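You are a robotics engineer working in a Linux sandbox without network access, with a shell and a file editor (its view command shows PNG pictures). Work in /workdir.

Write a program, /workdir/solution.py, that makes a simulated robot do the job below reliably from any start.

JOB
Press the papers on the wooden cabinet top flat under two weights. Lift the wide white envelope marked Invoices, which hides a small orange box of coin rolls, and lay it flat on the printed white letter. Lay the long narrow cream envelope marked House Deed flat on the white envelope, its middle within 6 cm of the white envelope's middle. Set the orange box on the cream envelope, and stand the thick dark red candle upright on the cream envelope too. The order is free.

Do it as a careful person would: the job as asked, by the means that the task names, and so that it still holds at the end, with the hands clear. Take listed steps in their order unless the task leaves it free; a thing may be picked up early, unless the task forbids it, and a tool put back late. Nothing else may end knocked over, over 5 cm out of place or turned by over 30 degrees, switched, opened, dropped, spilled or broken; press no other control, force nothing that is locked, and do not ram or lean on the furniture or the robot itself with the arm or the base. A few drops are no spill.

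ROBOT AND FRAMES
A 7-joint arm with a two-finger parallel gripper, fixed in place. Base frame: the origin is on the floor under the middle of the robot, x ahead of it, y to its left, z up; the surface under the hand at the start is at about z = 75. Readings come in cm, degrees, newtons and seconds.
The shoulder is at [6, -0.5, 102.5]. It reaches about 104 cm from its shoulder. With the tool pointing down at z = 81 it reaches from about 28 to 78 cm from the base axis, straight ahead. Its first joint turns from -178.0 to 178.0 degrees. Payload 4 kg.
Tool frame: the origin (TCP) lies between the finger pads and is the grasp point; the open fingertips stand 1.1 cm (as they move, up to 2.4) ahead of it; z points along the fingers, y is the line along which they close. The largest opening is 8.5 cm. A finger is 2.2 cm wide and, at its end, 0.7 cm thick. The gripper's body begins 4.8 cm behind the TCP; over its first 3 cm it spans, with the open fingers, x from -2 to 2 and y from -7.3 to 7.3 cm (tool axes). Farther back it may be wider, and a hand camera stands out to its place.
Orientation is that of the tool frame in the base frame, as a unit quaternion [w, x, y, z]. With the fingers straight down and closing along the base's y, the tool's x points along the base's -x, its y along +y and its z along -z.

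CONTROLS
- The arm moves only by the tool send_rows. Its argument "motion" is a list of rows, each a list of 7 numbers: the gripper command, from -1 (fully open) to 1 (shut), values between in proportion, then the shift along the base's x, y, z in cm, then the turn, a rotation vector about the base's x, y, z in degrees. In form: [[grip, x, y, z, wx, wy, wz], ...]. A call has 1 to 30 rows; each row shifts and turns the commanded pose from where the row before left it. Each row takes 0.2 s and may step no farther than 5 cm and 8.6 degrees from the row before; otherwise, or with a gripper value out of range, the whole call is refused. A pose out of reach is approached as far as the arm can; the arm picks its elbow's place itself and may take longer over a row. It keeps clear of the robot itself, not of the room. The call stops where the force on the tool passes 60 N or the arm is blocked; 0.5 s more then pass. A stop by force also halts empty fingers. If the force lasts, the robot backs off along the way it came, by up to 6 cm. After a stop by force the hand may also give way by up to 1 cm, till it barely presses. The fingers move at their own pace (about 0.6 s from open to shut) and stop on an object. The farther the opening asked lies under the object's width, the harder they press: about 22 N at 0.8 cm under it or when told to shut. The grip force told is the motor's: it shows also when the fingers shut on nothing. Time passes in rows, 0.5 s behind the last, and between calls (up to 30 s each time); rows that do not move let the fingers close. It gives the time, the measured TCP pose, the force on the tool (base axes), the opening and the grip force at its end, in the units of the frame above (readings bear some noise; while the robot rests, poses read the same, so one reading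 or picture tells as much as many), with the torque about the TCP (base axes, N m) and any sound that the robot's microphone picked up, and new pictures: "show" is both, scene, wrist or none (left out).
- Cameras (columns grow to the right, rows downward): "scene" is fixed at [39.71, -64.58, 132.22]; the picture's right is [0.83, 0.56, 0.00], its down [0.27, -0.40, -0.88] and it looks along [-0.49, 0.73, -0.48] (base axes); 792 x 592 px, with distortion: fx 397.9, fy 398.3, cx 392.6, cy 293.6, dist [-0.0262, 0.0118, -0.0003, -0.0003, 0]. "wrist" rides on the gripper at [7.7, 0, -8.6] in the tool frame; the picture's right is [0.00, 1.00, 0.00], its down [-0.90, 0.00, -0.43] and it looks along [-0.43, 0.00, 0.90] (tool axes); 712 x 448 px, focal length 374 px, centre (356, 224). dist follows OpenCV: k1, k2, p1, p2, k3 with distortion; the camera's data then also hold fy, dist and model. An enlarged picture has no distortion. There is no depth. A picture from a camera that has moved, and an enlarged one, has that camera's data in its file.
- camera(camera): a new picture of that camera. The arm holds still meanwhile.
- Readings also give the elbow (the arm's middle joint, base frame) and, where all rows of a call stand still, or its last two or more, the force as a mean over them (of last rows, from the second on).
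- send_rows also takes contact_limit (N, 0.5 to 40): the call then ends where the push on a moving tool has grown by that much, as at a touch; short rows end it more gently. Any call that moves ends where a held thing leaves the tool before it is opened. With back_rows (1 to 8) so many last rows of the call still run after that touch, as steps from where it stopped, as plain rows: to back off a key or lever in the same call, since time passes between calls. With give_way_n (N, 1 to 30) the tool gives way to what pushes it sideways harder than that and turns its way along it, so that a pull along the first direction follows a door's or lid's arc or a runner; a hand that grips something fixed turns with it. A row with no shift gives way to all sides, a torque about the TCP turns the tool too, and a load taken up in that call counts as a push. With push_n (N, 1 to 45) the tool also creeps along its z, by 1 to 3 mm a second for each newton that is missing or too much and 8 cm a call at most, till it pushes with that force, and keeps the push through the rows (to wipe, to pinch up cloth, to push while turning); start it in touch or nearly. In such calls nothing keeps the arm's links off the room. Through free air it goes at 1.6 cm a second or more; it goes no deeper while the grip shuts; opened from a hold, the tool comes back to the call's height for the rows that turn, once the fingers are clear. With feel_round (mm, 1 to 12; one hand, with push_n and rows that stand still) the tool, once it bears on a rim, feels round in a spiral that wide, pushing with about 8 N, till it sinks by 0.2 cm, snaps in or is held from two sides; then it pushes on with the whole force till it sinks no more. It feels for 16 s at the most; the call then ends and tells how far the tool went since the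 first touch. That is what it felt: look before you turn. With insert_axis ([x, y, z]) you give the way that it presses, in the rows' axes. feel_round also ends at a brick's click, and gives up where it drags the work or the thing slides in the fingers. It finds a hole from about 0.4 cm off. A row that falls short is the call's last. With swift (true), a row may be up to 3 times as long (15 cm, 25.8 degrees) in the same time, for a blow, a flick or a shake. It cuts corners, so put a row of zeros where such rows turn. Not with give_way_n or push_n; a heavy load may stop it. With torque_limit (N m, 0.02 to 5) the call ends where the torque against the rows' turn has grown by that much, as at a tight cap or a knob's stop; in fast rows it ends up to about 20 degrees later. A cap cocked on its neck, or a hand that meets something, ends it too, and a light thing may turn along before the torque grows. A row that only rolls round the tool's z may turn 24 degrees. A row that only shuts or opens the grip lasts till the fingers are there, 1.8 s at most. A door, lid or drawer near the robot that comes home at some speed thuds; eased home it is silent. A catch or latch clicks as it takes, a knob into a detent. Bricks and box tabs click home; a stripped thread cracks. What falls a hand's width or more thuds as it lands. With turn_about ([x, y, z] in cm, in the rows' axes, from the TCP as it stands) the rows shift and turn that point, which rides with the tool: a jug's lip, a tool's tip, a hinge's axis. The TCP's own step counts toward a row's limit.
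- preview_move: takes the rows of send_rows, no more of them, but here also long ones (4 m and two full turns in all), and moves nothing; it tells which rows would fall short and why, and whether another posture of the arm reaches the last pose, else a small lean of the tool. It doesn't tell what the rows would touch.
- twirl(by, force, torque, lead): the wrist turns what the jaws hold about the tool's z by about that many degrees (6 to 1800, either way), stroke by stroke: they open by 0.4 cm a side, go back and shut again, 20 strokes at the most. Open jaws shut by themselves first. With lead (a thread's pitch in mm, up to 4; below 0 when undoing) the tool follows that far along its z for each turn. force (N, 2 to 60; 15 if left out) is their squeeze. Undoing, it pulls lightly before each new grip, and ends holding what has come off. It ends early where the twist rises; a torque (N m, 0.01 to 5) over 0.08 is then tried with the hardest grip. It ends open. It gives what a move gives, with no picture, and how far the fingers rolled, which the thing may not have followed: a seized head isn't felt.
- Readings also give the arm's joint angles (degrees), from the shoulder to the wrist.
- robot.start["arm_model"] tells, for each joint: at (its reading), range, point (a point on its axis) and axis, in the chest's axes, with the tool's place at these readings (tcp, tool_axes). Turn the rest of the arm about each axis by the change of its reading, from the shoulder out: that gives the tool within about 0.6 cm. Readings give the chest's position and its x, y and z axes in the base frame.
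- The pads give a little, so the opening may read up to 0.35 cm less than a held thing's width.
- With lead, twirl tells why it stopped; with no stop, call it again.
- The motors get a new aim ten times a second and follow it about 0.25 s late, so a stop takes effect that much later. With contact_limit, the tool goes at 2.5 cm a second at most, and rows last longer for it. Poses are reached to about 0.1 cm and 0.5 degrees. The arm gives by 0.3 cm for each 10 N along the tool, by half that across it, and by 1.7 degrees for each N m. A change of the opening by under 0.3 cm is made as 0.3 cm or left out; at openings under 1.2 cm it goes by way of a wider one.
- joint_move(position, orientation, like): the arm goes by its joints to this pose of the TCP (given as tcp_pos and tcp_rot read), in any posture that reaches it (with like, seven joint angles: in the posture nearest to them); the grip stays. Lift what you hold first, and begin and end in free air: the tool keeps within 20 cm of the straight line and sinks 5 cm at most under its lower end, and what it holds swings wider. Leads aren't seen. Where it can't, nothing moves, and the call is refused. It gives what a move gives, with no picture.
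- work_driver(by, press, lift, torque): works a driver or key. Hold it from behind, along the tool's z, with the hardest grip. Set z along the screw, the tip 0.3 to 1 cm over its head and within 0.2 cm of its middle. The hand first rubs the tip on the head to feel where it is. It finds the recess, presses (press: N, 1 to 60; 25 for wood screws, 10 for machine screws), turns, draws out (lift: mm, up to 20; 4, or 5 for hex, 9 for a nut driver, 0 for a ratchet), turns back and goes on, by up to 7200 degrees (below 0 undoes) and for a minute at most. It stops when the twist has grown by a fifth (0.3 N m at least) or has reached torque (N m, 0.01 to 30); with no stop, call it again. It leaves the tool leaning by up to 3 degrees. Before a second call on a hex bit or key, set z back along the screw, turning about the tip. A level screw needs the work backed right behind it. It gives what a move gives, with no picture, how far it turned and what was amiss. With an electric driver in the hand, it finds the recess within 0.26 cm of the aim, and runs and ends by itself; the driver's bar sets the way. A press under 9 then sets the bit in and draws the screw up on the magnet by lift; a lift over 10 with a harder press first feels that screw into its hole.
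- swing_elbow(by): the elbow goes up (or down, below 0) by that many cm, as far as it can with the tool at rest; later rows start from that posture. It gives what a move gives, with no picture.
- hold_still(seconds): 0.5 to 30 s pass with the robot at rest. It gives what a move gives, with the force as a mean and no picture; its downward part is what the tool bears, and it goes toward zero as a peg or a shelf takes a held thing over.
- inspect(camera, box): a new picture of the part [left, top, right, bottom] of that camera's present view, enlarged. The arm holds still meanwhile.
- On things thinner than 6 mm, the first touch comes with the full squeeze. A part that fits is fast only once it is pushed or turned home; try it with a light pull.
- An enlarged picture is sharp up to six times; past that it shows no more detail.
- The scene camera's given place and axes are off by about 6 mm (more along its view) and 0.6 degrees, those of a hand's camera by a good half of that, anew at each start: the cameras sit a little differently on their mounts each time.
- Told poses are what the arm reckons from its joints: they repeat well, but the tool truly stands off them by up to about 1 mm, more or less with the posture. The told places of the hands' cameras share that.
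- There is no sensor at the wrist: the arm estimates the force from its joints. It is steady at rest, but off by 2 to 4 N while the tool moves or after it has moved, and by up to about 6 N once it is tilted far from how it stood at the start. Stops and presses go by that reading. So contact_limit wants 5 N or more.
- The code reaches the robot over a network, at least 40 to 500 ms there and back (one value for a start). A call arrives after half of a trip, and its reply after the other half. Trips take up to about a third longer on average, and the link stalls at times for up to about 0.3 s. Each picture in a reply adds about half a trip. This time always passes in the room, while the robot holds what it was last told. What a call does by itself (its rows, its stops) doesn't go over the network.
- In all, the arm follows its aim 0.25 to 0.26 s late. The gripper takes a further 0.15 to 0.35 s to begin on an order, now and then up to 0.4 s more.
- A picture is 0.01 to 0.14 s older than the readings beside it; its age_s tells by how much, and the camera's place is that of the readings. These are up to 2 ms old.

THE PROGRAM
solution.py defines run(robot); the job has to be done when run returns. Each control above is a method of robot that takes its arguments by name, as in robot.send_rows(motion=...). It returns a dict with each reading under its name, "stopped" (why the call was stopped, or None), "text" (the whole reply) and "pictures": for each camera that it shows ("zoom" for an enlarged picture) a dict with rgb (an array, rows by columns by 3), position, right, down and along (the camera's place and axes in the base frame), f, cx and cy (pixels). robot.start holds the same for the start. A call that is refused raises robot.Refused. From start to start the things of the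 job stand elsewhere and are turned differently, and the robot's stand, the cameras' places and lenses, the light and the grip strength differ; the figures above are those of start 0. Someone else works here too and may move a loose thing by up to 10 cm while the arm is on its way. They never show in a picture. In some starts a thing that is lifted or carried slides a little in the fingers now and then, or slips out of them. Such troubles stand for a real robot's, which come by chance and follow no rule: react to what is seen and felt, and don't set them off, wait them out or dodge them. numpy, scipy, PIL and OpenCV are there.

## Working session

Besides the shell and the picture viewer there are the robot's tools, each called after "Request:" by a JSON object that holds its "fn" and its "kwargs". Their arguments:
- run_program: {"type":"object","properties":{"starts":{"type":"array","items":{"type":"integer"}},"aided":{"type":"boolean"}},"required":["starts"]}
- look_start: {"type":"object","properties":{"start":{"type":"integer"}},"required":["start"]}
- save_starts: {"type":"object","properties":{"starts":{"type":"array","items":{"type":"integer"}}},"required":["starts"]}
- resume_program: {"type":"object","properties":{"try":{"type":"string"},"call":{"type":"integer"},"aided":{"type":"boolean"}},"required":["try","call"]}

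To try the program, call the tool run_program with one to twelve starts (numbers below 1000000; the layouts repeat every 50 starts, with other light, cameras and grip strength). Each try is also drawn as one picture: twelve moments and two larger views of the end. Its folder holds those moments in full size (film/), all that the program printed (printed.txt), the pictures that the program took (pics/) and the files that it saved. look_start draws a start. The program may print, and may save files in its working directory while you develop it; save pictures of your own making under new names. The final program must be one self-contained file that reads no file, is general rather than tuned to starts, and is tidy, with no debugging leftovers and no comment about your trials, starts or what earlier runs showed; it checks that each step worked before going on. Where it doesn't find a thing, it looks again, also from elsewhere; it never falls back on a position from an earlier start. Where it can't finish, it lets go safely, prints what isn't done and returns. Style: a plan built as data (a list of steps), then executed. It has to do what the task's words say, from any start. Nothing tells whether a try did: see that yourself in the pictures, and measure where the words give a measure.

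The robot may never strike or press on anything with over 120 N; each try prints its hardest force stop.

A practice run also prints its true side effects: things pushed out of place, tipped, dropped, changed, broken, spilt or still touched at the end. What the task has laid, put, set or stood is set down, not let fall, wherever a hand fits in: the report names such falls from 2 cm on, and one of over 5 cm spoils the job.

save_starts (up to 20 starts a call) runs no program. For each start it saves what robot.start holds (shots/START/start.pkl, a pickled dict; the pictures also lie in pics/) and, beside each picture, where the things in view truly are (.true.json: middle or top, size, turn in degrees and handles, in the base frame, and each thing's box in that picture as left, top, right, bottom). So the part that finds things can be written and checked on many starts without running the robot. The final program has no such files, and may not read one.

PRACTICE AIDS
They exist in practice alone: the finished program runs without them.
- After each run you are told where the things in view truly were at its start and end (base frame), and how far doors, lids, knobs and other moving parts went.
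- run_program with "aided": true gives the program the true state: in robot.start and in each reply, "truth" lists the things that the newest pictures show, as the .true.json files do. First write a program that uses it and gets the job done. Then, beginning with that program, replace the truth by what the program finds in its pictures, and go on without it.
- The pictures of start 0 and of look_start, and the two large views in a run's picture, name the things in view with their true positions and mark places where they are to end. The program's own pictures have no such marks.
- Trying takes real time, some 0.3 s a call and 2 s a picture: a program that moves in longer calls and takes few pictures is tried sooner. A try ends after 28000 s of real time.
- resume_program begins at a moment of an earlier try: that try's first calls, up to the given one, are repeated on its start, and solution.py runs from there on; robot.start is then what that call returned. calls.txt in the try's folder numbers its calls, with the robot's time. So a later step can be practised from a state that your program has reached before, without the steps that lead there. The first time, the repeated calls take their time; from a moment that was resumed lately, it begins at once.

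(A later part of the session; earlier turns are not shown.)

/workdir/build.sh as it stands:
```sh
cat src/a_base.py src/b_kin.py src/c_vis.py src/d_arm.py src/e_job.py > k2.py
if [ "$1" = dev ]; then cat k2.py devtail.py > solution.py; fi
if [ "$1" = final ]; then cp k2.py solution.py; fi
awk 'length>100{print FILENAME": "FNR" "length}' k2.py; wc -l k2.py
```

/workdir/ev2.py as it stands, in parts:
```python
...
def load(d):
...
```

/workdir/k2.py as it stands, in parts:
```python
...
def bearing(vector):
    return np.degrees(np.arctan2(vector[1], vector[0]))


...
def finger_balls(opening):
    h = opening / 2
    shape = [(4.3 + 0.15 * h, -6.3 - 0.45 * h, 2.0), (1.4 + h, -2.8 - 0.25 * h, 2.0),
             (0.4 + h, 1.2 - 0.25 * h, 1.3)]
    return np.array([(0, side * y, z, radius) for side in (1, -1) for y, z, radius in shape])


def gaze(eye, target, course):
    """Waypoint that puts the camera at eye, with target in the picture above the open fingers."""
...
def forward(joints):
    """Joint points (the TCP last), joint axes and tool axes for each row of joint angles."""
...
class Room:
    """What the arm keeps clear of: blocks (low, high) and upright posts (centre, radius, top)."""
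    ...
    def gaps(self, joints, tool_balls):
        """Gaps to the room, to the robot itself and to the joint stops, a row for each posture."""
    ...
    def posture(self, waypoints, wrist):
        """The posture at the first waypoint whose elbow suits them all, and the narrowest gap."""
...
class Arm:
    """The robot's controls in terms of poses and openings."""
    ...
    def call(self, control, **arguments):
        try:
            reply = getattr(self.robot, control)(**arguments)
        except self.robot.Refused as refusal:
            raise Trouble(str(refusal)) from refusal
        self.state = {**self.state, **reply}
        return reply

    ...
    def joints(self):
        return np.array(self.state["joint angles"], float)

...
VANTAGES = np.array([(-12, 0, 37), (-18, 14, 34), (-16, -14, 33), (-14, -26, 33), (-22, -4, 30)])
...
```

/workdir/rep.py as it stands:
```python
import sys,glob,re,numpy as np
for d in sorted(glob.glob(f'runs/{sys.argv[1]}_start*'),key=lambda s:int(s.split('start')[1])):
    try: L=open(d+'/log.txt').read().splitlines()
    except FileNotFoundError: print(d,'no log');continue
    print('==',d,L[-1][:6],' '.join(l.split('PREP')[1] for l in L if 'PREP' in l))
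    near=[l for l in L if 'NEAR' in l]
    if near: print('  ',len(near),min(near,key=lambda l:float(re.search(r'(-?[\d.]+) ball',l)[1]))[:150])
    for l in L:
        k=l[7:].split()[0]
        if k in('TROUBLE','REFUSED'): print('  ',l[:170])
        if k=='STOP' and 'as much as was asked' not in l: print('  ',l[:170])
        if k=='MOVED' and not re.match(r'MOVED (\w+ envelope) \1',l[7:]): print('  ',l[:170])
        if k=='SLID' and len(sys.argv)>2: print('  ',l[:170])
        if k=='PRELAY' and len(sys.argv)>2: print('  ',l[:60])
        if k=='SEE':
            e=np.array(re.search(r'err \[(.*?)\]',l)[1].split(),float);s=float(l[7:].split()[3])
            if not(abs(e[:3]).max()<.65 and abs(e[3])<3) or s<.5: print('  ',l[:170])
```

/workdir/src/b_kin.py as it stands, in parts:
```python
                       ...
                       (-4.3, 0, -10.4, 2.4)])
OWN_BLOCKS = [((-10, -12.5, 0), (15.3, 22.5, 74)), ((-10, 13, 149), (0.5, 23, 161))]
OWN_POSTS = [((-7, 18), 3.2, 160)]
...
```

Request:
{"fn": "run_program", "kwargs": {"starts": [24,1,21,5,7,8,9,10], "aided": true}}

```text
start 24: the program ran to its end; ended at 410 s after 225 calls; force stops 0; side effects: none; picture: runs/019_start24/film.png
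truly, at the start (base frame, cm): invoice envelope middle [46.5, 18.0, 80.3], turned 0.0 degrees; letter middle [48.5, -5.0, 75.0], its own corners [[42.7, -16.5, 75.0], [56.6, -15.0, 75.0], [54.3, 6.5, 75.0], [40.4, 5.0, 75.0]], 100% lying open; deed envelope middle [52.5, 63.0, 80.9], turned 90.0 degrees; pillar candle middle [43.0, 38.2, 86.2], turned -156.0 degrees; framed lake photo middle [69.5, -7.2, 88.3], turned -97.0 degrees; pale blue award panel middle [68.1, -22.4, 87.7], turned -100.0 degrees; small framed photo middle [67.0, 26.7, 86.2], turned -85.0 degrees
truly, at the end (base frame, cm): invoice envelope middle [48.6, -5.4, 75.4], turned 1.0 degrees; letter middle [48.5, -4.7, 75.0], its own corners [[42.8, -16.2, 75.0], [56.7, -14.7, 75.0], [54.3, 6.8, 75.0], [40.4, 5.3, 75.0]], 100% lying open; deed envelope middle [49.5, -5.8, 76.0], turned 97.0 degrees; coin roll box middle [50.2, -10.4, 78.8], turned 7.0 degrees; pillar candle middle [48.9, -0.2, 87.6], turned -156.0 degrees; framed lake photo middle [69.5, -7.2, 88.3], turned -97.0 degrees; pale blue award panel middle [68.1, -22.4, 87.7], turned -100.0 degrees; small framed photo middle [67.0, 26.7, 86.2], turned -85.0 degrees
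truly, parts that move: lateral file upper drawer slides from 0 (shut) to 360 (open) mm: 0 at the start, 0 to 0 on the way, 0 at the end; hutch third door turns from 0 (shut) to 95 (open) degrees: 0 at the start, 0 to 0 on the way, 0 at the end; hutch fourth door turns from 0 (shut) to 95 (open) degrees: 0 at the start, 0 to 0 on the way, 0 at the end
While trying to set the orange box on the cream envelope: the orange box is no longer where it was.
The papers lie stacked under both weights.

start 1: the program ran to its end; ended at 443 s after 237 calls; force stops 0; side effects: none; picture: runs/019_start1/film.png
truly, at the start (base frame, cm): invoice envelope middle [31.5, 18.0, 80.3], turned 0.0 degrees; letter middle [33.5, -5.0, 75.0], its own corners [[27.7, -16.5, 75.0], [41.6, -15.0, 75.0], [39.3, 6.5, 75.0], [25.4, 5.0, 75.0]], 100% lying open; deed envelope middle [37.5, 63.0, 80.9], turned 90.0 degrees; coin roll box middle [31.5, 18.0, 77.5], turned 90.0 degrees; pillar candle middle [30.0, 44.2, 86.2], turned 11.0 degrees; chair backrest middle [-30.8, 51.5, 91.7], turned to -0.0 degrees (shut 0.0, open 25.0)
truly, at the end (base frame, cm): invoice envelope middle [33.5, -5.5, 75.4], turned 2.0 degrees; letter middle [33.5, -5.0, 75.0], its own corners [[27.7, -16.5, 75.0], [41.6, -15.0, 75.0], [39.4, 6.5, 75.0], [25.4, 5.0, 75.0]], 100% lying open; deed envelope middle [33.9, -5.3, 76.0], turned 130.0 degrees; coin roll box middle [37.0, -9.7, 78.9], turned 39.0 degrees; pillar candle middle [30.1, -1.1, 87.6], turned 11.0 degrees; framed lake photo middle [54.5, -7.2, 88.3], turned -97.0 degrees; pale blue award panel middle [53.1, -22.4, 87.7], turned -100.0 degrees
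truly, parts that move: chair backrest turns from 0 (shut) to 25 (open) degrees: -0 at the start, -0 to -0 on the way, -0 at the end; hutch third door turns from 0 (shut) to 95 (open) degrees: 0 at the start, 0 to 0 on the way, 0 at the end; hutch fourth door turns from 0 (shut) to 95 (open) degrees: 0 at the start, 0 to 0 on the way, 0 at the end; lateral file upper drawer slides from 0 (shut) to 360 (open) mm: 0 at the start, 0 to 0 on the way, 0 at the end; hutch second door turns from 0 (shut) to 95 (open) degrees: 0 at the start, 0 to 0 on the way, 0 at the end
The papers lie stacked under both weights.

start 21: the program ran to its end; ended at 429 s after 242 calls; force stops 0; side effects: none; picture: runs/019_start21/film.png
truly, at the start (base frame, cm): invoice envelope middle [31.5, 18.0, 80.3], turned 0.0 degrees; letter middle [33.5, -5.0, 75.0], its own corners [[27.7, -16.5, 75.0], [41.6, -15.0, 75.0], [39.3, 6.5, 75.0], [25.4, 5.0, 75.0]], 100% lying open; deed envelope middle [37.5, 63.0, 80.9], turned 90.0 degrees; pillar candle middle [28.2, 44.2, 86.2], turned 98.0 degrees; framed lake photo middle [54.5, -7.2, 88.3], turned -97.0 degrees; small framed photo middle [52.0, 26.7, 86.2], turned -85.0 degrees; pale blue award panel middle [53.1, -22.4, 87.7], turned -100.0 degrees; hutch fourth door middle [42.8, -8.8, 151.0], turned to 0.0 degrees (shut 0.0, open 95.0); black award plaque middle [48.5, 38.9, 86.2], turned -92.0 degrees
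truly, at the end (base frame, cm): invoice envelope middle [33.4, -5.9, 75.4], turned 1.0 degrees; letter middle [33.5, -4.8, 75.0], its own corners [[27.7, -16.3, 75.0], [41.6, -14.8, 75.0], [39.3, 6.6, 75.0], [25.4, 5.2, 75.0]], 100% lying open; deed envelope middle [33.2, -5.7, 76.0], turned 130.0 degrees; coin roll box middle [36.4, -9.8, 78.8], turned 40.0 degrees; pillar candle middle [29.3, -1.5, 87.6], turned 98.0 degrees; framed lake photo middle [54.5, -7.2, 88.3], turned -97.0 degrees; pale blue award panel middle [53.1, -22.4, 87.7], turned -100.0 degrees; hutch fourth door middle [42.8, -8.8, 151.0], turned to 0.0 degrees (shut 0.0, open 95.0)
truly, parts that move: hutch fourth door turns from 0 (shut) to 95 (open) degrees: 0 at the start, 0 to 0 on the way, 0 at the end; hutch third door turns from 0 (shut) to 95 (open) degrees: 0 at the start, 0 to 0 on the way, 0 at the end; lateral file upper drawer slides from 0 (shut) to 360 (open) mm: 0 at the start, 0 to 0 on the way, 0 at the end; hutch second door turns from 0 (shut) to 95 (open) degrees: 0 at the start, 0 to 0 on the way, 0 at the end
The papers lie stacked under both weights.

start 5: the program ran to its end; ended at 370 s after 215 calls; force stops 0; side effects: none; picture: runs/019_start5/film.png
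truly, at the start (base frame, cm): invoice envelope middle [31.5, 28.0, 80.3], turned 0.0 degrees; letter middle [33.5, 5.0, 75.0], its own corners [[27.7, -6.5, 75.0], [41.6, -5.0, 75.0], [39.3, 16.5, 75.0], [25.4, 15.0, 75.0]], 100% lying open; deed envelope middle [37.5, 73.0, 80.9], turned 90.0 degrees; pillar candle middle [32.2, 53.6, 86.2], turned -83.0 degrees; hutch third door middle [42.8, 40.6, 151.0], turned to 0.0 degrees (shut 0.0, open 95.0)
truly, at the end (base frame, cm): invoice envelope middle [33.6, 4.9, 75.4], turned -5.0 degrees; letter middle [33.5, 5.2, 75.0], its own corners [[27.5, -6.3, 75.0], [41.5, -4.9, 75.0], [39.4, 16.6, 75.0], [25.4, 15.2, 75.0]], 100% lying open; deed envelope middle [34.8, 5.1, 76.0], turned 132.0 degrees; coin roll box middle [38.2, 1.4, 78.8], turned 42.0 degrees; pillar candle middle [31.2, 9.3, 87.6], turned -84.0 degrees; framed lake photo middle [54.5, 2.8, 88.3], turned -97.0 degrees; pale blue award panel middle [53.1, -12.4, 87.7], turned -100.0 degrees; small framed photo middle [52.0, 36.7, 86.2], turned -85.0 degrees
truly, parts that move: hutch third door turns from 0 (shut) to 95 (open) degrees: 0 at the start, 0 to 0 on the way, 0 at the end; hutch fourth door turns from 0 (shut) to 95 (open) degrees: 0 at the start, 0 to 0 on the way, 0 at the end; lateral file upper drawer slides from 0 (shut) to 360 (open) mm: 0 at the start, 0 to 0 on the way, 0 at the end; hutch second door turns from 0 (shut) to 95 (open) degrees: 0 at the start, 0 to 0 on the way, 0 at the end
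The papers lie stacked under both weights.

start 7: the program ran to its end; ended at 406 s after 216 calls; force stops 0; side effects: none; picture: runs/019_start7/film.png
truly, at the start (base frame, cm): invoice envelope middle [36.5, 23.0, 80.3], turned 0.0 degrees; letter middle [38.5, 0.0, 75.0], its own corners [[32.7, -11.5, 75.0], [46.6, -10.0, 75.0], [44.3, 11.5, 75.0], [30.4, 10.0, 75.0]], 100% lying open; deed envelope middle [42.5, 68.0, 80.9], turned 90.0 degrees; coin roll box middle [36.5, 23.0, 77.5], turned 90.0 degrees; pillar candle middle [32.7, 39.6, 86.2], turned -74.0 degrees; framed lake photo middle [59.5, -2.2, 88.3], turned -97.0 degrees; small framed photo middle [57.0, 31.7, 86.2], turned -85.0 degrees; hutch fourth door middle [47.8, -3.8, 151.0], turned to 0.0 degrees (shut 0.0, open 95.0); black award plaque middle [53.5, 43.9, 86.2], turned -92.0 degrees
truly, at the end (base frame, cm): invoice envelope middle [38.6, -0.7, 75.4], turned 1.0 degrees; letter middle [38.5, 0.0, 75.0], its own corners [[32.7, -11.5, 75.2], [46.6, -10.0, 75.0], [44.4, 11.5, 75.0], [30.4, 10.0, 75.0]], 100% lying open; deed envelope middle [39.2, -0.8, 76.0], turned 113.0 degrees; coin roll box middle [41.1, -5.6, 78.8], turned 23.0 degrees; pillar candle middle [37.2, 4.2, 87.6], turned -74.0 degrees; framed lake photo middle [59.5, -2.2, 88.3], turned -97.0 degrees; pale blue award panel middle [58.1, -17.4, 87.7], turned -100.0 degrees; small framed photo middle [57.0, 31.7, 86.2], turned -85.0 degrees
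truly, parts that move: hutch fourth door turns from 0 (shut) to 95 (open) degrees: 0 at the start, 0 to 0 on the way, 0 at the end; hutch third door turns from 0 (shut) to 95 (open) degrees: 0 at the start, 0 to 0 on the way, 0 at the end; lateral file upper drawer slides from 0 (shut) to 360 (open) mm: 0 at the start, 0 to 0 on the way, 0 at the end
The papers lie stacked under both weights.

start 8: the program ran to its end; ended at 451 s after 253 calls; force stops 0; side effects: none; picture: runs/019_start8/film.png
truly, at the start (base frame, cm): invoice envelope middle [31.5, 28.0, 80.3], turned 0.0 degrees; letter middle [33.5, 5.0, 75.0], its own corners [[27.7, -6.5, 75.0], [41.6, -5.0, 75.0], [39.3, 16.5, 75.0], [25.4, 15.0, 75.0]], 100% lying open; deed envelope middle [37.5, 73.0, 80.9], turned 90.0 degrees; coin roll box middle [31.5, 28.0, 77.5], turned 90.0 degrees; pillar candle middle [28.2, 52.8, 86.2], turned 176.0 degrees; chair backrest middle [-30.8, 61.5, 91.7], turned to -0.0 degrees (shut 0.0, open 25.0)
truly, at the end (base frame, cm): invoice envelope middle [33.6, 5.0, 75.4], turned -4.0 degrees; letter middle [33.5, 5.1, 75.0], its own corners [[27.7, -6.4, 75.0], [41.6, -5.0, 75.0], [39.4, 16.5, 75.0], [25.4, 15.1, 75.0]], 100% lying open; deed envelope middle [33.1, 4.6, 76.0], turned 145.0 degrees; coin roll box middle [37.4, 1.9, 78.8], turned 55.0 degrees; pillar candle middle [28.5, 8.1, 87.6], turned 176.0 degrees; framed lake photo middle [54.5, 2.8, 88.3], turned -97.0 degrees; pale blue award panel middle [53.1, -12.4, 87.7], turned -100.0 degrees; small framed photo middle [52.0, 36.7, 86.2], turned -85.0 degrees
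truly, parts that move: chair backrest turns from 0 (shut) to 25 (open) degrees: -0 at the start, -0 to -0 on the way, -0 at the end; hutch third door turns from 0 (shut) to 95 (open) degrees: 0 at the start, 0 to 0 on the way, 0 at the end; hutch fourth door turns from 0 (shut) to 95 (open) degrees: 0 at the start, 0 to 0 on the way, 0 at the end; lateral file upper drawer slides from 0 (shut) to 360 (open) mm: 0 at the start, 0 to 0 on the way, 0 at the end; hutch second door turns from 0 (shut) to 95 (open) degrees: 0 at the start, 0 to 0 on the way, 0 at the end
While trying to stand the candle on the cream envelope: the red candle is slipping.
While trying to stand the candle on the cream envelope: it found no way there; nothing moved.
The papers lie stacked under both weights.

start 9: the program ran to its end; ended at 425 s after 223 calls; force stops 0; side effects: none; picture: runs/019_start9/film.png
truly, at the start (base frame, cm): invoice envelope middle [31.5, 28.0, 80.3], turned 0.0 degrees; letter middle [33.5, 5.0, 75.0], its own corners [[27.7, -6.5, 75.0], [41.6, -5.0, 75.0], [39.3, 16.5, 75.0], [25.4, 15.0, 75.0]], 100% lying open; deed envelope middle [37.5, 73.0, 80.9], turned 90.0 degrees; pillar candle middle [31.0, 51.8, 86.2], turned -107.0 degrees; small framed photo middle [52.0, 36.7, 86.2], turned -85.0 degrees; framed lake photo middle [54.5, 2.8, 88.3], turned -97.0 degrees; black award plaque middle [48.5, 48.9, 86.2], turned -92.0 degrees; hutch third door middle [42.8, 40.6, 151.0], turned to 0.0 degrees (shut 0.0, open 95.0); book middle [47.2, 44.8, 78.7], turned -93.0 degrees; hutch fourth door middle [42.8, 1.2, 151.0], turned to 0.0 degrees (shut 0.0, open 95.0)
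truly, at the end (base frame, cm): invoice envelope middle [33.8, 6.0, 75.4], turned -4.0 degrees; letter middle [33.5, 5.4, 75.0], its own corners [[27.7, -6.1, 75.0], [41.6, -4.6, 75.0], [39.3, 16.9, 75.0], [25.4, 15.4, 75.0]], 100% lying open; deed envelope middle [34.8, 6.0, 76.0], turned 134.0 degrees; coin roll box middle [38.2, 2.5, 78.8], turned 44.0 degrees; pillar candle middle [31.0, 10.0, 87.6], turned -106.0 degrees; framed lake photo middle [54.5, 2.8, 88.3], turned -97.0 degrees; pale blue award panel middle [53.1, -12.4, 87.7], turned -100.0 degrees; small framed photo middle [52.0, 36.7, 86.2], turned -85.0 degrees
truly, parts that move: hutch third door turns from 0 (shut) to 95 (open) degrees: 0 at the start, 0 to 0 on the way, 0 at the end; hutch fourth door turns from 0 (shut) to 95 (open) degrees: 0 at the start, 0 to 0 on the way, 0 at the end; lateral file upper drawer slides from 0 (shut) to 360 (open) mm: 0 at the start, 0 to 0 on the way, 0 at the end; hutch second door turns from 0 (shut) to 95 (open) degrees: 0 at the start, 0 to 0 on the way, 0 at the end
The papers lie stacked under both weights.

start 10: the program ran to its end; ended at 363 s after 202 calls; force stops 0; side effects: none; picture: runs/019_start10/film.png
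truly, at the start (base frame, cm): invoice envelope middle [31.5, 18.0, 80.3], turned 0.0 degrees; letter middle [33.5, -5.0, 75.0], its own corners [[27.7, -16.5, 75.0], [41.6, -15.0, 75.0], [39.3, 6.5, 75.0], [25.4, 5.0, 75.0]], 100% lying open; deed envelope middle [37.5, 63.0, 80.9], turned 90.0 degrees; pillar candle middle [32.9, 39.6, 86.2], turned -80.0 degrees; framed lake photo middle [54.5, -7.2, 88.3], turned -97.0 degrees; small framed photo middle [52.0, 26.7, 86.2], turned -85.0 degrees; hutch fourth door middle [42.8, -8.8, 151.0], turned to 0.0 degrees (shut 0.0, open 95.0); hutch third door middle [42.8, 30.6, 151.0], turned to 0.0 degrees (shut 0.0, open 95.0); black award plaque middle [48.5, 38.9, 86.2], turned -92.0 degrees
truly, at the end (base frame, cm): invoice envelope middle [33.4, -5.4, 75.4], turned -4.0 degrees; letter middle [33.5, -4.9, 75.0], its own corners [[27.7, -16.4, 75.0], [41.6, -14.9, 75.0], [39.3, 6.6, 75.0], [25.4, 5.1, 75.0]], 100% lying open; deed envelope middle [34.1, -5.7, 76.0], turned 108.0 degrees; coin roll box middle [35.7, -10.6, 78.8], turned 18.0 degrees; pillar candle middle [32.4, -0.5, 87.6], turned -81.0 degrees; framed lake photo middle [54.5, -7.2, 88.3], turned -97.0 degrees; pale blue award panel middle [53.1, -22.4, 87.7], turned -100.0 degrees; hutch fourth door middle [42.8, -8.8, 151.0], turned to 0.0 degrees (shut 0.0, open 95.0)
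truly, parts that move: hutch fourth door turns from 0 (shut) to 95 (open) degrees: 0 at the start, 0 to 0 on the way, 0 at the end; hutch third door turns from 0 (shut) to 95 (open) degrees: 0 at the start, 0 to 0 on the way, 0 at the end; lateral file upper drawer slides from 0 (shut) to 360 (open) mm: 0 at the start, 0 to 0 on the way, 0 at the end; hutch second door turns from 0 (shut) to 95 (open) degrees: 0 at the start, 0 to 0 on the way, 0 at the end
The papers lie stacked under both weights.
```

```bash
cd /workdir && python3 rep.py 019 x | cut -c1-150; grep -h "HOLD invoice" runs/019*/log.txt | cut -c1-80
```

```text
== runs/019_start1  442.5  skew 0 course 91 route 7  skew -5 course 121 route 12
     13.7 SEE pillar 5 0.48 err [ 0.63  0.01 -0.02  0.  ] at [30.63 44.21 74.98] 178
     78.4 PRELAY 0.82 [-0.21  0.09 -0.12  0.08] joints [ -58.8 
    220.8 PRELAY 0.41 [21.   -2.63  2.73 -9.21] joints [-86.2  
    269.4 SEE coin 2 0.42 err [-0.19 -0.3  -0.02 -0.15] at [31.31 17.7  74.98] 180
    275.4 SEE coin 3 0.43 err [-0.16 -0.31 -0.03 -0.14] at [31.34 17.69 74.97] 180
== runs/019_start5  370.4  skew 0 course 86 route 7  skew 10 course 125 route 11
     11.5 SEE letter 5 0.75 err [ 0.46  0.71 -0.08 -0.34] at [33.96  5.71 74.92] 96
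     11.5 SEE pillar 5 0.55 err [ 0.7   0.96 -0.01  0.  ] at [32.9  54.56 74.99] 178
     11.5 SEE deed 5 0.60 err [ 0.29  1.2  -0.2  -0.36] at [37.79 74.2  80.4 ] 90
     72.0 PRELAY 0.87 [-0.12  0.2   0.19  0.16] joints [-55.2  
    188.8 PRELAY 0.49 [0.07 0.17 0.1  0.34] joints [-72.7  64.5
== runs/019_start7  405.8  skew 0 course 91 route 5  skew 10 course 106 route 8
     79.8 PRELAY 0.91 [-0.18  0.16  0.14 -0.05] joints [-50.9  
    201.4 PRELAY 0.51 [ 0.47  0.07 -0.1  -0.08] joints [-96.5  
== runs/019_start8  451.0  skew 0 course 86 route 7  skew -5 course 141 route 9
     74.2 PRELAY 0.90 [0.18 0.16 0.16 0.07] joints [-55.   63.6
     76.2 SLID invoice envelope [-0.09  0.    0.36] [33.5, 4.9, 78.7] 16 0.68
    197.0 SLID deed envelope [ 0.13 -0.09 -0.53] [36.3, 65.9, 117.2] 20 0.61
    209.0 PRELAY 0.43 [ 0.5   0.03 -0.07  0.15] joints [-80.3  
    353.3 SLID pillar candle [-0.08 -0.06  2.16] [28.3, 52.8, 86.6] 0 6.48
    361.0 TROUBLE the red candle is slipping
    363.6 REFUSED joint_move it found no way there; nothing moved
    365.5 REFUSED joint_move it found no way there; nothing moved
    366.8 REFUSED joint_move it found no way there; nothing moved
    406.1 SLID pillar candle [-0.06 -0.12  0.36] [28.4, 33.2, 88.5] 0 6.48
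    451.0 SEE coin 2 0.45 err [ 0.26  0.06 -0.19  0.34] at [37.66  1.96 76.11] 145
== runs/019_start9  424.6  skew 0 course 86 route 9  skew 10 course 126 route 11
     81.9 PRELAY 0.85 [ 0.02  0.17  0.05 -0.04] joints [-55.5  
    210.2 PRELAY 0.45 [ 0.25  0.18 -0.06  0.19] joints [-77.4  
== runs/019_start10  362.8  skew 0 course 86 route 6  skew 10 course 101 route 9
     79.6 PRELAY 0.84 [-0.15  0.13  0.34  0.06] joints [-61.3  
    197.8 PRELAY 0.61 [27.22 -2.49  0.71 -5.09] joints [-111.3 
== runs/019_start21  429.4  skew 0 course 91 route 8  skew -10 course 126 route 14
     98.3 PRELAY 0.87 [-0.37  0.21  0.06  0.03] joints [ -58.6 
    236.3 PRELAY 0.40 [28.18 -2.33 -0.21 -8.54] joints [-100.5 
== runs/019_start24  410.0  skew 0 course 91 route 4  skew 10 course 91 route 10
   6  278.8 NEAR coin roll box joint_move 0.7 ball 19 [ 14.7  35.8  -4.1  88.6   3.1  55.6 162.4]
     23.0 SEE letter 5 0.75 err [ 0.18 -0.25  0.74 -0.15] at [48.68 -5.25 75.74] 96
     86.1 PRELAY 0.89 [ 0.1  -0.05  0.33 -0.08] joints [ -45.7 
    201.4 PRELAY 0.53 [ 0.56 -0.32  0.04 -0.19] joints [-80.8  
    245.0 MOVED coin roll box coin roll box [46.5, 18.0, 77.5] [52.1, 15.7, 77.5] 90.0 91.0 tcp [46.61 18.19 84.  ]
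    248.2 MOVED coin roll box coin roll box [52.1, 15.7, 77.5] [54.1, 14.8, 77.5] 91.0 92.0 tcp [46.58 18.25 77.94]
    254.2 TROUBLE the orange box is no longer where it was
  67.7 HOLD invoice envelope [-0.05  0.08 10.36] 0.69 45.2
  70.6 HOLD invoice envelope [-0.09  0.03  9.65] 0.72 28.8
  85.7 HOLD invoice envelope [-0.12  0.04 10.04] 0.68 40.7
  78.5 HOLD invoice envelope [0.08 0.11 9.58] 0.73 30.7
  61.3 HOLD invoice envelope [-0.14  0.05  9.85] 0.67 29.9
  67.9 HOLD invoice envelope [-0.19  0.06  9.84] 0.68 40.9
  63.3 HOLD invoice envelope [0.05 0.06 9.85] 0.68 37.0
  67.7 HOLD invoice envelope [0.1  0.11 9.96] 0.67 25.9
```

View /workdir/runs/019_start8/film.png

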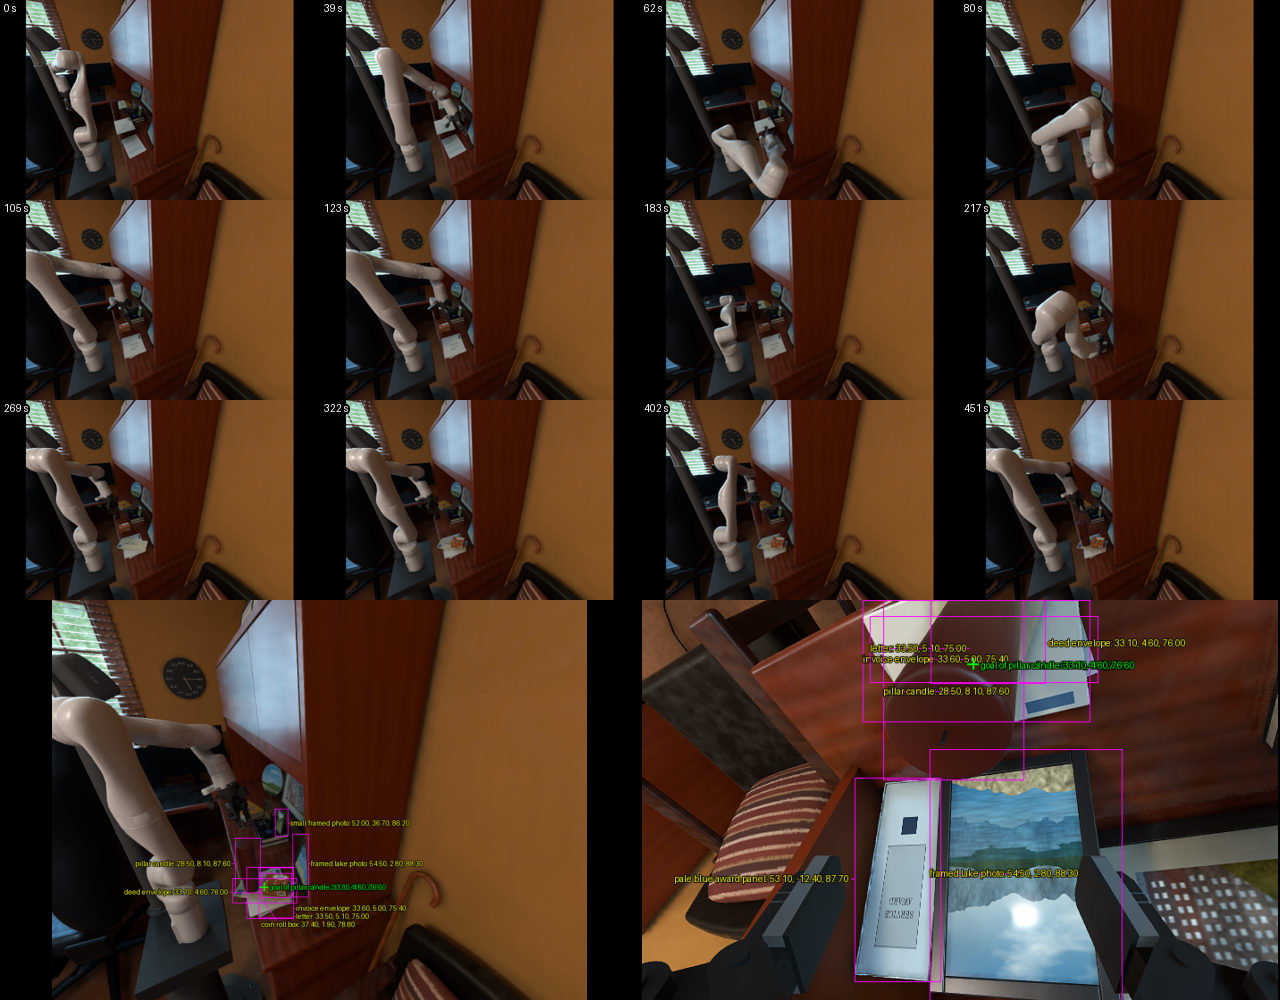

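```bash
cd /workdir && awk '$1>345 && $1<400' runs/019_start8/log.txt | cut -c1-150; python3 - <<'E'
import pickle,numpy as np
np.set_printoptions(precision=1,suppress=True,linewidth=200)
tr,sees,views=pickle.load(open('runs/019_start8/dev.pkl','rb'))
for t in tr:
    if 350<t[0]<385: print(round(t[0],1),t[1],t[3],t[4],round(t[6],1),t[7])
E
grep -c REFUSED runs/01[459]*/log.txt | grep -v ":0"
```

```text
 350.0 SINK 0.8 [0.2  0.94] true 0.01
 351.9 HOLD pillar candle [-0.11 -0.02  8.24] 6.52 36.3
 353.3 SLID pillar candle [-0.08 -0.06  2.16] [28.3, 52.8, 86.6] 0 6.48
 353.3 SINK 4 [1.6  0.93] true 2.14
 354.8 STOP pillar candle stopped in row 4: the force on the tool changed by as much as was asked; the commanded pose now lies on the ro [28.18 53.01 
 361.0 TROUBLE the red candle is slipping
 363.6 REFUSED joint_move it found no way there; nothing moved
 365.5 REFUSED joint_move it found no way there; nothing moved
 366.8 REFUSED joint_move it found no way there; nothing moved
 369.0 SEE pillar 2 0.69 err [-0.04  0.2   0.    0.  ] at [28.16 53.   75.  ] 123
 381.6 SEE deed 2 0.71 err [ 0.08  0.16 -0.11 -0.09] at [33.18  4.86 75.59] 145
 381.6 DO pillar candle
 387.3 SEE pillar 1 0.70 err [-0.06  0.3   0.01  0.  ] at [28.14 53.1  75.01] 130
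 392.5 SINK 0.8 [0.2  0.94] true 0.09
 394.4 HOLD pillar candle [-0.11  0.01  8.34] 6.48 37.5
 395.8 SINK 4 [-0.    0.98] true 0.15
 397.3 SINK 4 [-0.    0.99] true 0.14
 398.8 SINK 4 [-0.    0.99] true 0.17
351.9 send_rows [65.5 40.6 -3.  66.1  1.8 73.5 51.7] [28.2 52.9 94.5] 8.1 10
353.3 send_rows [65.7 39.7 -3.1 63.2  2.2 77.2 51.4] [28.2 53.  97. ] 8.2 10
354.8 send_rows [65.8 39.8 -3.2 63.6  2.4 76.6 51.2] [28.2 53.  96.7] 8.4 10
356.6 send_rows [65.8 39.8 -3.1 63.6  2.4 76.6 51.2] [28.2 53.  96.7] 8.3 10
361.0 send_rows [65.8 38.3 -3.7 49.9  2.6 91.8 51.4] [ 28.2  53.  105.7] 8.4 10
363.6 joint_move [ 70.4  30.7  -3.8  40.9   5.1 102.7  89.4] [ 24.2  51.2 117.9] 9.4 5
365.5 joint_move [ 72.1  19.1  -4.2  60.5   7.4  88.4 108. ] [ 22.4  48.4 117.8] 4.8 5
366.8 joint_move [ 71.   13.5  -6.6  70.2   8.9  81.5 116.9] [ 21.5  46.5 117.3] 3.9 5
369.0 joint_move [ 71.5  30.9  -1.3  40.4   3.8 103.1  90.2] [ 24.2  51.2 117.9] 9.2 5
374.0 joint_move [ 51.7   5.4   7.3  84.9   5.   85.  131.1] [ 34.9  25.  113.5] 2.5 19
375.7 joint_move [ 42.9  -3.   12.7  99.8   5.5  78.3 146.4] [ 35.1  13.7 110.1] 4.3 19
377.2 joint_move [ 44.4 -12.6  28.9 115.8   7.6  71.5 162. ] [ 31.1   3.2 104.9] 8.6 12
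381.6 joint_move [ 56.1  -6.7  -2.1 117.2  20.3  76.4  92.9] [ 26.1  12.8 104.3] 10.3 6
runs/014_start0/log.txt:3
runs/019_start8/log.txt:3
```

```bash
cd /workdir && cat > t24.py <<'E'
from ev2 import *
import k2
own=Room([],[])
mid=np.array([28.2,53,86.25]);eye=mid+VANTAGES[2]
q,g=own.posture([gaze(eye,mid,bearing(mid-eye)/2)],1);print(q,g)
q0=np.array([71.,13.5,-6.6,70.2,8.9,81.5,116.9])
for t in (0,.5,1):
    J=(q0+(q-q0)*t)[None];G=own.gaps(J,finger_balls(8.5))[0];o=G.argsort()[:4];print(J,o,G[o],forward(J)[0][0,3])
R=[]
for d in glob.glob('runs/01[459]_start*/dev.pkl'):
    try: tr=pickle.load(open(d,'rb'))[0]
    except Exception as e: continue
    for t in tr:
        if t[1]=='joint_move':
            G=own.gaps(t[3][None],finger_balls(1))[0][:-14];R.append((G.min(),G.argmin(),d[5:16],t[3],forward(t[3][None])[0][0,3]))
R.sort(key=lambda r:r[0])
for r in R[:25]: print(round(r[0],1),*r[1:])
E
python3 t24.py; grep -B3 -A3 REFUSED runs/014_start0/log.txt | cut -c1-160
```

```text
[ 76.62   7.36   0.11  85.62   8.14  68.82 126.62] 4.482122358990544
[[ 71.   13.5  -6.6  70.2   8.9  81.5 116.9]] [5 6 7 4] [3.87 6.94 7.86 8.19] [  9.69   9.04 143.41]
[[ 73.81  10.43  -3.24  77.91   8.52  75.16 121.76]] [5 6 7 4] [3.81 6.11 7.2  7.91] [  8.63   7.13 143.87]
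[[ 76.62   7.36   0.11  85.62   8.14  68.82 126.62]] [5 6 7 4] [4.48 5.55 6.88 8.24] [  7.77   5.12 144.21]
2.4 1 015_start21 [  98.4   64.4   -1.5   69.5 -116.8  -90.4  136. ] [  0.99  37.61 120.67]
2.4 1 019_start21 [  98.2   64.5   -1.9   69.6 -116.1  -90.6  135.5] [  1.12  37.66 120.61]
2.5 40 015_start28 [ 34.9 -38.1  42.1 128.8  24.4  73.  138.9] [-14.62 -15.24 135.85]
2.6 40 015_start28 [ 36.1 -39.7  42.2 129.5  24.6  70.9 142.6] [-15.04 -16.21 135.12]
2.9 40 015_start28 [ 38.1 -43.   38.9 131.1  27.8  70.8 150.8] [-15.93 -18.06 133.52]
3.3 5 015_start6/ [ 80.5  11.6  45.8 100.6 -23.4  28.4 153.9] [  8.19   8.66 143.6 ]
3.3 40 015_start28 [ 41.1 -46.8  37.5 133.5  28.1  67.5 160.5] [-16.47 -20.49 131.56]
3.4 5 015_start21 [ 76.8  12.3  29.3 105.2 -30.6   7.6 150.7] [  8.72   8.88 143.52]
3.5 5 019_start21 [ 75.9  13.3  23.9 102.5 -22.9   7.6 136.1] [  9.     9.49 143.37]
3.5 1 019_start8/ [  94.2   73.4  -12.1   47.5 -103.7  -96.1  147.2] [  3.6   40.22 114.63]
3.5 2 019_start10 [ 94.4  54.7 -10.9 100.8 -94.4 -80.3 111.7] [  3.92  34.21 126.89]
3.6 40 015_start28 [ 46.  -51.1  34.4 135.3  30.2  67.9 163.1] [-16.12 -23.84 129.18]
3.7 1 015_start0/ [  93.9   68.7  -11.7   59.8 -102.1  -90.6  139.7] [  3.89  39.1  117.88]
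3.7 1 015_start6/ [  94.    65.7   -1.6   66.4 -110.1  -84.9  138.6] [  3.86  38.28 119.81]
3.7 5 015_start6/ [ 80.4  15.3  41.4  98.6 -27.4  21.5 150.5] [  8.61  11.23 142.95]
3.7 40 015_start28 [ 45.7 -51.   35.1 135.4  30.1  67.4 164.1] [-16.21 -23.7  129.24]
3.8 2 015_start28 [ 94.   56.9 -11.8  93.8 -99.2 -83.7 117.1] [  4.1   35.13 125.57]
3.8 1 019_start5/ [ 93.8  61.8 -10.6  78.3 -95.4 -81.  127.5] [  4.1   36.98 122.47]
3.8 2 015_start21 [  93.4   53.6   -1.    74.4 -101.5  -99.1  141. ] [  4.53  33.83 127.46]
3.9 5 019_start8/ [ 71.   13.5  -6.6  70.2   8.9  81.5 116.9] [  9.69   9.04 143.41]
3.9 2 019_start21 [  93.3   53.6   -1.3   74.9 -101.1  -99.   140.8] [  4.59  33.83 127.46]
3.9 40 019_start1/ [ 87.9 -41.5  33.9 127.6  24.5  69.1 142.9] [  5.64 -27.62 134.23]
3.9 1 015_start1/ [  93.4   62.2  -12.1   77.9 -106.9  -91.7  128.2] [  4.35  37.12 122.22]
3.9 1 019_start1/ [  93.4   61.7  -12.    78.7 -106.8  -91.   127.9] [  4.36  36.95 122.54]
3.9 1 019_start9/ [ 93.3  62.1 -11.5  78.2 -94.9 -81.8 127.5] [  4.41  37.1  122.28]
 424.7 SEE invoice 1 0.89 err [-0.05  0.11  0.01 -0.03] at [31.45 28.11 79.98] 90
 432.4 STOP invoice envelope stopped in row 3: the arm was blocked (forearm on something outside); the commanded pose is now the measured o [32.27 14.   81.87]
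 439.4 TROUBLE stopped in row 3: the arm was blocked (forearm on something outside); the commanded pose is now the measured one
 467.9 REFUSED joint_move it found no way there; nothing moved
 470.1 REFUSED joint_move it found no way there; nothing moved
 472.0 REFUSED joint_move it found no way there; nothing moved
 472.0 END {'invoice': ([31.5, 28.0, 80.3], 0), 'letter': ([33.5, 5.0, 75.0], None), 'deed': ([37.5, 73.0, 80.9], 0), 'coin': ([31.5, 28.0, 77.5], 0), 'pillar':
```

```bash
cd /workdir && awk '$2>360 && $2<370' runs/019_start8/calls.txt; cat > exp1.py <<'E'

np.set_printoptions(precision=1,suppress=True,linewidth=200)
def run(robot):
    arm=Arm(robot);home=arm.joints;own=Room([],[])
    def go(q):
        P,_,R=forward(np.array(q,float)[None])
        try:
            arm.call('joint_move',position=P[0,7].tolist(),orientation=np.roll(Rotation.from_matrix(R[0]).as_quat(),1).tolist(),like=list(map(float,q)));return 'ok '+str(arm.joints)
        except Trouble as e: return 'REFUSED'
    print(home)
    for q in ([76.6,7.4,0,85.6,8,69,126.6],[60,7.4,0,85.6,8,69,126.6],[50,7.4,0,85.6,8,69,126.6],[76.6,7.4,20,85.6,8,69,126.6],[76.6,7.4,0,110,8,69,126.6],[76.6,0,0,85.6,8,69,126.6],[76.6,-10,0,105.6,8,69,126.6],
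              [76.6,15,0,85.6,8,69,126.6],[76.6,22,0,85.6,8,69,126.6],[85,25,0,65.6,8,69,126.6],[90,15,0,85.6,8,69,126.6],[100,15,0,85.6,8,69,126.6],[90,7,0,85.6,8,69,126.6]):
        G=own.gaps(np.array([q],float),finger_balls(8.5))[0];o=G.argsort()[:3]
        r=go(q);print(q,o,G[o],r,own.gaps(arm.joints[None],finger_balls(8.5))[0].min().round(1))
        if r!='REFUSED': go([60,25,0,60,8,85,110])
E
cat k2.py exp1.py > solution.py
```

```text
184 361.0 s send_rows
185 363.6 s joint_move
186 363.7 s camera
187 365.5 s joint_move
188 366.8 s joint_move
189 369.0 s joint_move
190 369.1 s camera
```

Request:
{"fn": "resume_program", "kwargs": {"try": "019_start8", "call": 188}}

```text
start 8: the program ran to its end; ended at 407 s after 22 calls; force stops 0; side effects: none; picture: runs/020_start8/film.png
truly, at the start (base frame, cm): invoice envelope middle [31.5, 28.0, 80.3], turned 0.0 degrees; letter middle [33.5, 5.0, 75.0], its own corners [[27.7, -6.5, 75.0], [41.6, -5.0, 75.0], [39.3, 16.5, 75.0], [25.4, 15.0, 75.0]], 100% lying open; deed envelope middle [37.5, 73.0, 80.9], turned 90.0 degrees; coin roll box middle [31.5, 28.0, 77.5], turned 90.0 degrees; pillar candle middle [28.2, 52.8, 86.2], turned 176.0 degrees; chair backrest middle [-30.8, 61.5, 91.7], turned to -0.0 degrees (shut 0.0, open 25.0)
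truly, at the end (base frame, cm): invoice envelope middle [33.6, 5.0, 75.4], turned -4.0 degrees; letter middle [33.5, 5.1, 75.0], its own corners [[27.7, -6.4, 75.0], [41.6, -5.0, 75.0], [39.3, 16.5, 75.0], [25.4, 15.1, 75.0]], 100% lying open; deed envelope middle [33.1, 4.7, 76.0], turned 145.0 degrees; coin roll box middle [37.3, 1.9, 78.8], turned 55.0 degrees; pillar candle middle [28.2, 52.8, 86.2], turned 176.0 degrees; black award plaque middle [48.5, 48.9, 86.2], turned -92.0 degrees; small framed photo middle [52.0, 36.7, 86.2], turned -85.0 degrees; book middle [47.2, 44.8, 78.7], turned -93.0 degrees; book middle [46.9, 45.2, 76.2], turned -93.0 degrees; hutch third door middle [42.8, 40.6, 151.0], turned to 0.0 degrees (shut 0.0, open 95.0); framed city print middle [70.5, 45.0, 93.0], turned -90.0 degrees; book middle [40.2, 73.6, 79.8], turned -74.0 degrees
truly, parts that move: chair backrest turns from 0 (shut) to 25 (open) degrees: -0 at the start, -0 to -0 on the way, -0 at the end; hutch third door turns from 0 (shut) to 95 (open) degrees: 0 at the start, 0 to 0 on the way, 0 at the end; hutch fourth door turns from 0 (shut) to 95 (open) degrees: 0 at the start, 0 to 0 on the way, 0 at the end; lateral file upper drawer slides from 0 (shut) to 360 (open) mm: 0 at the start, 0 to 0 on the way, 0 at the end; hutch second door turns from 0 (shut) to 95 (open) degrees: 0 at the start, 0 to 0 on the way, 0 at the end
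[ 72.   13.2  -5.1  70.6   8.4  81.1 117. ]
[76.6, 7.4, 0, 85.6, 8, 69, 126.6] [5 6 7] [4.5 5.5 6.9] ok [ 70.6   7.8  -7.2  85.2   9.6  69.5 125.2] 4.8
[60, 7.4, 0, 85.6, 8, 69, 126.6] [5 6 4] [5.4 8.8 9.9] ok [ 57.8   7.6  -2.4  85.2   8.4  69.3 126.3] 5.6
[50, 7.4, 0, 85.6, 8, 69, 126.6] [5 6 4] [ 6.2 10.7 10.9] ok [ 49.2   7.4  -0.8  85.7   8.   68.9 126.6] 6.3
[76.6, 7.4, 20, 85.6, 8, 69, 126.6] [5 6 4] [4.1 7.9 8.4] ok [ 73.    7.4  15.9  85.5   8.7  69.1 126.1] 4.3
[76.6, 7.4, 0, 110, 8, 69, 126.6] [5 6 4] [4.5 7.4 8.2] ok [ 77.1   7.3   0.9 110.1   7.7  68.9 126.9] 4.5
[76.6, 0, 0, 85.6, 8, 69, 126.6] [7 6 8] [4.8 5.4 5.9] REFUSED 9.9
[76.6, -10, 0, 105.6, 8, 69, 126.6] [8 7 9] [6.4 6.9 7.6] ok [ 74.6  -9.9  -1.5 105.5   7.5  69.  127.1] 6.3
[76.6, 15, 0, 85.6, 8, 69, 126.6] [5 4 6] [3.2 7.3 7.7] ok [ 73.7  15.1  -3.9  85.4   9.3  69.3 125.4] 3.6
[76.6, 22, 0, 85.6, 8, 69, 126.6] [5 4 3] [4.9 8.7 8.9] ok [ 75.   22.1  -2.4  85.5   9.1  69.1 125.6] 5.2
[85, 25, 0, 65.6, 8, 69, 126.6] [5 3 6] [3.9 6.8 7.2] ok [ 83.2  25.2  -3.   65.3   9.6  69.4 125.6] 4.5
[90, 15, 0, 85.6, 8, 69, 126.6] [5 6 4] [1.7 4.6 5.1] REFUSED 9.9
[100, 15, 0, 85.6, 8, 69, 126.6] [5 6 7] [1.1 2.1 3. ] REFUSED 9.9
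[90, 7, 0, 85.6, 8, 69, 126.6] [6 7 8] [3.  3.1 3.6] REFUSED 9.9
```

```bash
cd /workdir && sed -i 's/((-10, 13, 149), (0.5, 23, 161))/((-10, 13, 147), (3.5, 23, 161))/' src/b_kin.py && sh build.sh dev && cat t14.py | head -50; ls shots | wc -l
```

```text
1123 k2.py
from k2 import *
import pickle,json,time
np.set_printoptions(precision=1,suppress=True,linewidth=200)
class R: pass
def truth(i):
    T={}
    for c in ('scene','wrist'):
        j=json.load(open(f'shots/{i}/pics/000_{c}.true.json'))
        for t in (j if isinstance(j,list) else j['things']): T[t['name']]=t
    return T
def world(i):
    d=pickle.load(open(f'shots/{i}/start.pkl','rb'));r=R();r.start=d;w=Workplace(r);T=truth(i)
    o=np.r_[np.array(T['letter']['centre'][:2])-[33.5,5],0] if 'letter' in T else np.r_[np.array(T['deed envelope']['centre'][:2])-[37.5,73],0]
    c=T['pillar candle']['centre']
    P={LETTER:Place(LETTER,o+[33.5,5,75],turn(UP,96)),INVOICE:Place(INVOICE,o+[31.5,28,80],turn(UP,90)),DEED:Place(DEED,o+[37.5,73,80.6],turn(UP,90)),BOX:Place(BOX,o+[31.5,28,75],turn(UP,0)),CANDLE:Place(CANDLE,np.r_[c[:2],75],np.eye(3))}
    return w,o,P
if __name__=='__main__':
  for i in range(30):
    w,o,P=world(i);q=w.arm.joints;room=UNSURVEYED;w.places=P;w.origin=o+[24.5,5,75];true=w.room();f=finger_balls(8.5);out=[];t=time.time()
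    for eye,target in SURVEY:
        for tw in (0,-20,-40,20):
            g,gap=room.posture(gaze(eye,target,bearing(target-eye)/2+tw),1)
            if gap>=ROOMY: break
        else: out.append('skip');continue
        try: r=plan_route(q,g,lambda q:room.gaps(q,f),ROOMY)
        except Trouble: out.append('NOWAY');continue
        L=np.vstack([np.linspace(a,b,40) for a,b in zip([q]+r,r)]);out.append((tw,len(r),round(float(true.gaps(L,f)[:,:-14].min()),1)));q=g
    print(i,o[:2],w.arm.joints,round(float(true.gaps(w.arm.joints[None],f).min()),1),out if i==0 else out[:2],round(time.time()-t,1))
30
```

```bash
cd /workdir && sed -i 's/room.posture(gaze(eye,target,bearing(target-eye)\/2+tw),1)/room.posture([gaze(eye,target,bearing(target-eye)\/2+tw)],1)/' t14.py && python3 t14.py | cut -c1-200 | awk '{print}' | head -32; cat t15.py
```

```text
0 [0. 0.] [  4.3   1.1 -13.5  85.8   0.3  93.2 162.2] -1.0 [(0, 4, -1.1), (0, 2, 2.5), (0, 1, 3.1), (0, 1, 3.3), (0, 1, 7.8)] 1.3
1 [  0. -10.] [95.3 20.3 -1.1 77.7  0.5 82.1 83.6] -0.5 [(0, 1, -0.5), (0, 2, 2.5)] 0.7
2 [ 0. -5.] [ 72.7   5.7  -0.1  90.6   0.   83.8 107.1] 2.7 [(0, 4, 2.5), (0, 2, 2.5)] 1.1
3 [0. 0.] [ 66.    4.6  -0.3  86.7   0.   88.7 113.7] 3.6 [(0, 2, 2.5), (0, 3, 2.5)] 1.0
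4 [ 15. -10.] [  53.2   34.8   95.6   88.1  -34.8   94.8 -139.7] 5.6 [(0, 8, 5.3), (0, 2, 2.5)] 1.9
5 [0. 0.] [ 73.5   5.4   1.6  79.8  -0.2  94.8 108.1] 2.2 [(0, 5, 2.2), (0, 4, 2.5)] 1.2
6 [ 5. -5.] [ 20.   13.9 -17.3  78.    4.1  88.9 143. ] 1.3 [(0, 2, 1.3), (0, 2, 2.5)] 1.1
7 [ 5. -5.] [122.8 -18.4  77.7  92.3  18.   91.6 134.8] 5.4 [(0, 4, 2.5), (0, 7, 2.5)] 2.2
8 [0. 0.] [ 74.6  15.6 -42.3  90.   10.6  78.4  62.1] 0.9 [(0, 1, 0.9), (0, 4, 2.5)] 0.6
9 [0. 0.] [ 35.8   2.1  -4.4  89.3   0.1  88.6 139.8] 4.8 [(0, 1, 4.3), (0, 4, 2.5)] 0.6
10 [  0. -10.] [  0.5   1.2 -15.9  83.5   0.3  95.3 163.7] -1.3 [(0, 4, -1.4), (0, 3, 2.5)] 1.1
11 [ 5. -5.] [ 55.1   3.4  -0.1  89.4   0.   87.1 124.8] 4.9 [(0, 1, 2.9), (0, 3, 2.5)] 0.5
12 [ 5. -5.] [ 37.   13.5  -2.7  73.5   0.6  93.  140.3] 2.6 [(0, 1, 2.6), (0, 3, 2.5)] 0.6
13 [ 0. -5.] [ 30.6   2.1  -7.1  83.    0.3  94.9 142.3] 3.4 [(0, 1, 3.2), (0, 3, 2.5)] 0.7
14 [  0. -10.] [82.4  7.2 -0.4 89.9  0.  82.9 97.3] 1.1 [(0, 6, 1.1), (0, 3, 2.5)] 1.3
15 [ 0. -5.] [93.8  9.9 -9.8 76.6  1.7 93.6 76.8] -2.7 [(0, 6, -2.7), (0, 2, 2.5)] 1.5
16 [  0. -10.] [ 69.4   5.4  -1.3  90.    0.1  84.7 109.3] 3.1 [(0, 2, 2.5), (0, 2, 2.5)] 0.9
17 [ 0. -5.] [ 52.6  16.8  -4.   84.6   1.2  78.6 123.4] 4.0 [(0, 1, 4.0), (0, 2, 2.5)] 0.6
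18 [ 0. -5.] [  2.1   1.9 -18.2  98.1   0.6  80.  159.6] 1.1 [(0, 2, 1.0), (0, 4, 2.5)] 1.2
19 [  0. -10.] [  0.8   1.3 -16.8  83.4   0.4  95.4 162.4] -1.1 [(0, 3, -1.2), (0, 3, 2.5)] 1.3
20 [ 0. -5.] [93.2  9.1 -0.1 91.9  0.  79.  86.9] 0.1 [(0, 6, 0.1), (0, 2, 2.5)] 1.8
21 [  0. -10.] [ -99.5  -24.4  -75.7   90.5  -23.7   95.3 -157.2] -0.0 [(0, 7, -0.0), (0, 2, 2.5)] 4.8
22 [ 0. -5.] [ 22.5   1.7 -10.5  87.8   0.2  90.5 147. ] 2.4 [(0, 2, 2.3), (0, 2, 2.5)] 1.1
23 [0. 0.] [90.2  8.  -1.2 84.6  0.2 87.3 88.6] -0.6 [(0, 8, -0.6), (0, 3, 2.5)] 1.6
24 [ 15. -10.] [-52.2  39.5 -86.6  84.2  39.4  92.2 148.3] 4.0 [(0, 5, 4.0), (0, 2, 2.5)] 1.8
25 [0. 0.] [ 32.2   3.5  -8.3 100.7   0.5  75.9 139.4] 5.4 [(0, 1, 4.7), (0, 4, 2.5)] 0.6
26 [  0. -10.] [ 62.3   4.3   0.   81.2   0.   94.6 117.7] 4.1 [(0, 2, 2.5), (0, 2, 2.5)] 1.1
27 [ 5. -5.] [ 70.8  16.   -0.5  80.3   0.1  83.6 108.6] 0.7 [(0, 1, 0.7), (0, 3, 2.5)] 0.7
28 [  0. -10.] [  82.7    7.7   89.8  107.8   -8.1   72.4 -170.4] -0.1 [(0, 6, -0.1), (0, 3, 2.5)] 2.7
29 [ 0. -5.] [ 57.2  16.3  -2.1  85.    0.6  78.7 120.6] 3.0 [(0, 1, 3.0), (0, 2, 2.5)] 0.5
from t14 import *
for i in (0,2,1,6,4):
  for cy in ((44.6,28),(54.2,27.7),(54.2,33)):
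    w,o,P=world(i);P[CANDLE]=Place(CANDLE,o+[cy[1],cy[0],75],np.eye(3));w.places=P;w.origin=o+[24.8,5,75]
    for s in PLAN[1:3]:
        t=time.time();src,goal,slack,route=s.prepare(w,P[s.kind]);room=w.room(s.kind)
        if s.kind is DEED or cy[0]<50: print(o[:2],cy,s.kind.name,'skew',src.skew,'course',round(goal.course),*room.posture(s.taking(src),-1),*room.posture(s.leaving(s.rim(goal,src.skew)),-1),len(route),round(time.time()-t,1))
        P[s.kind]=goal
```

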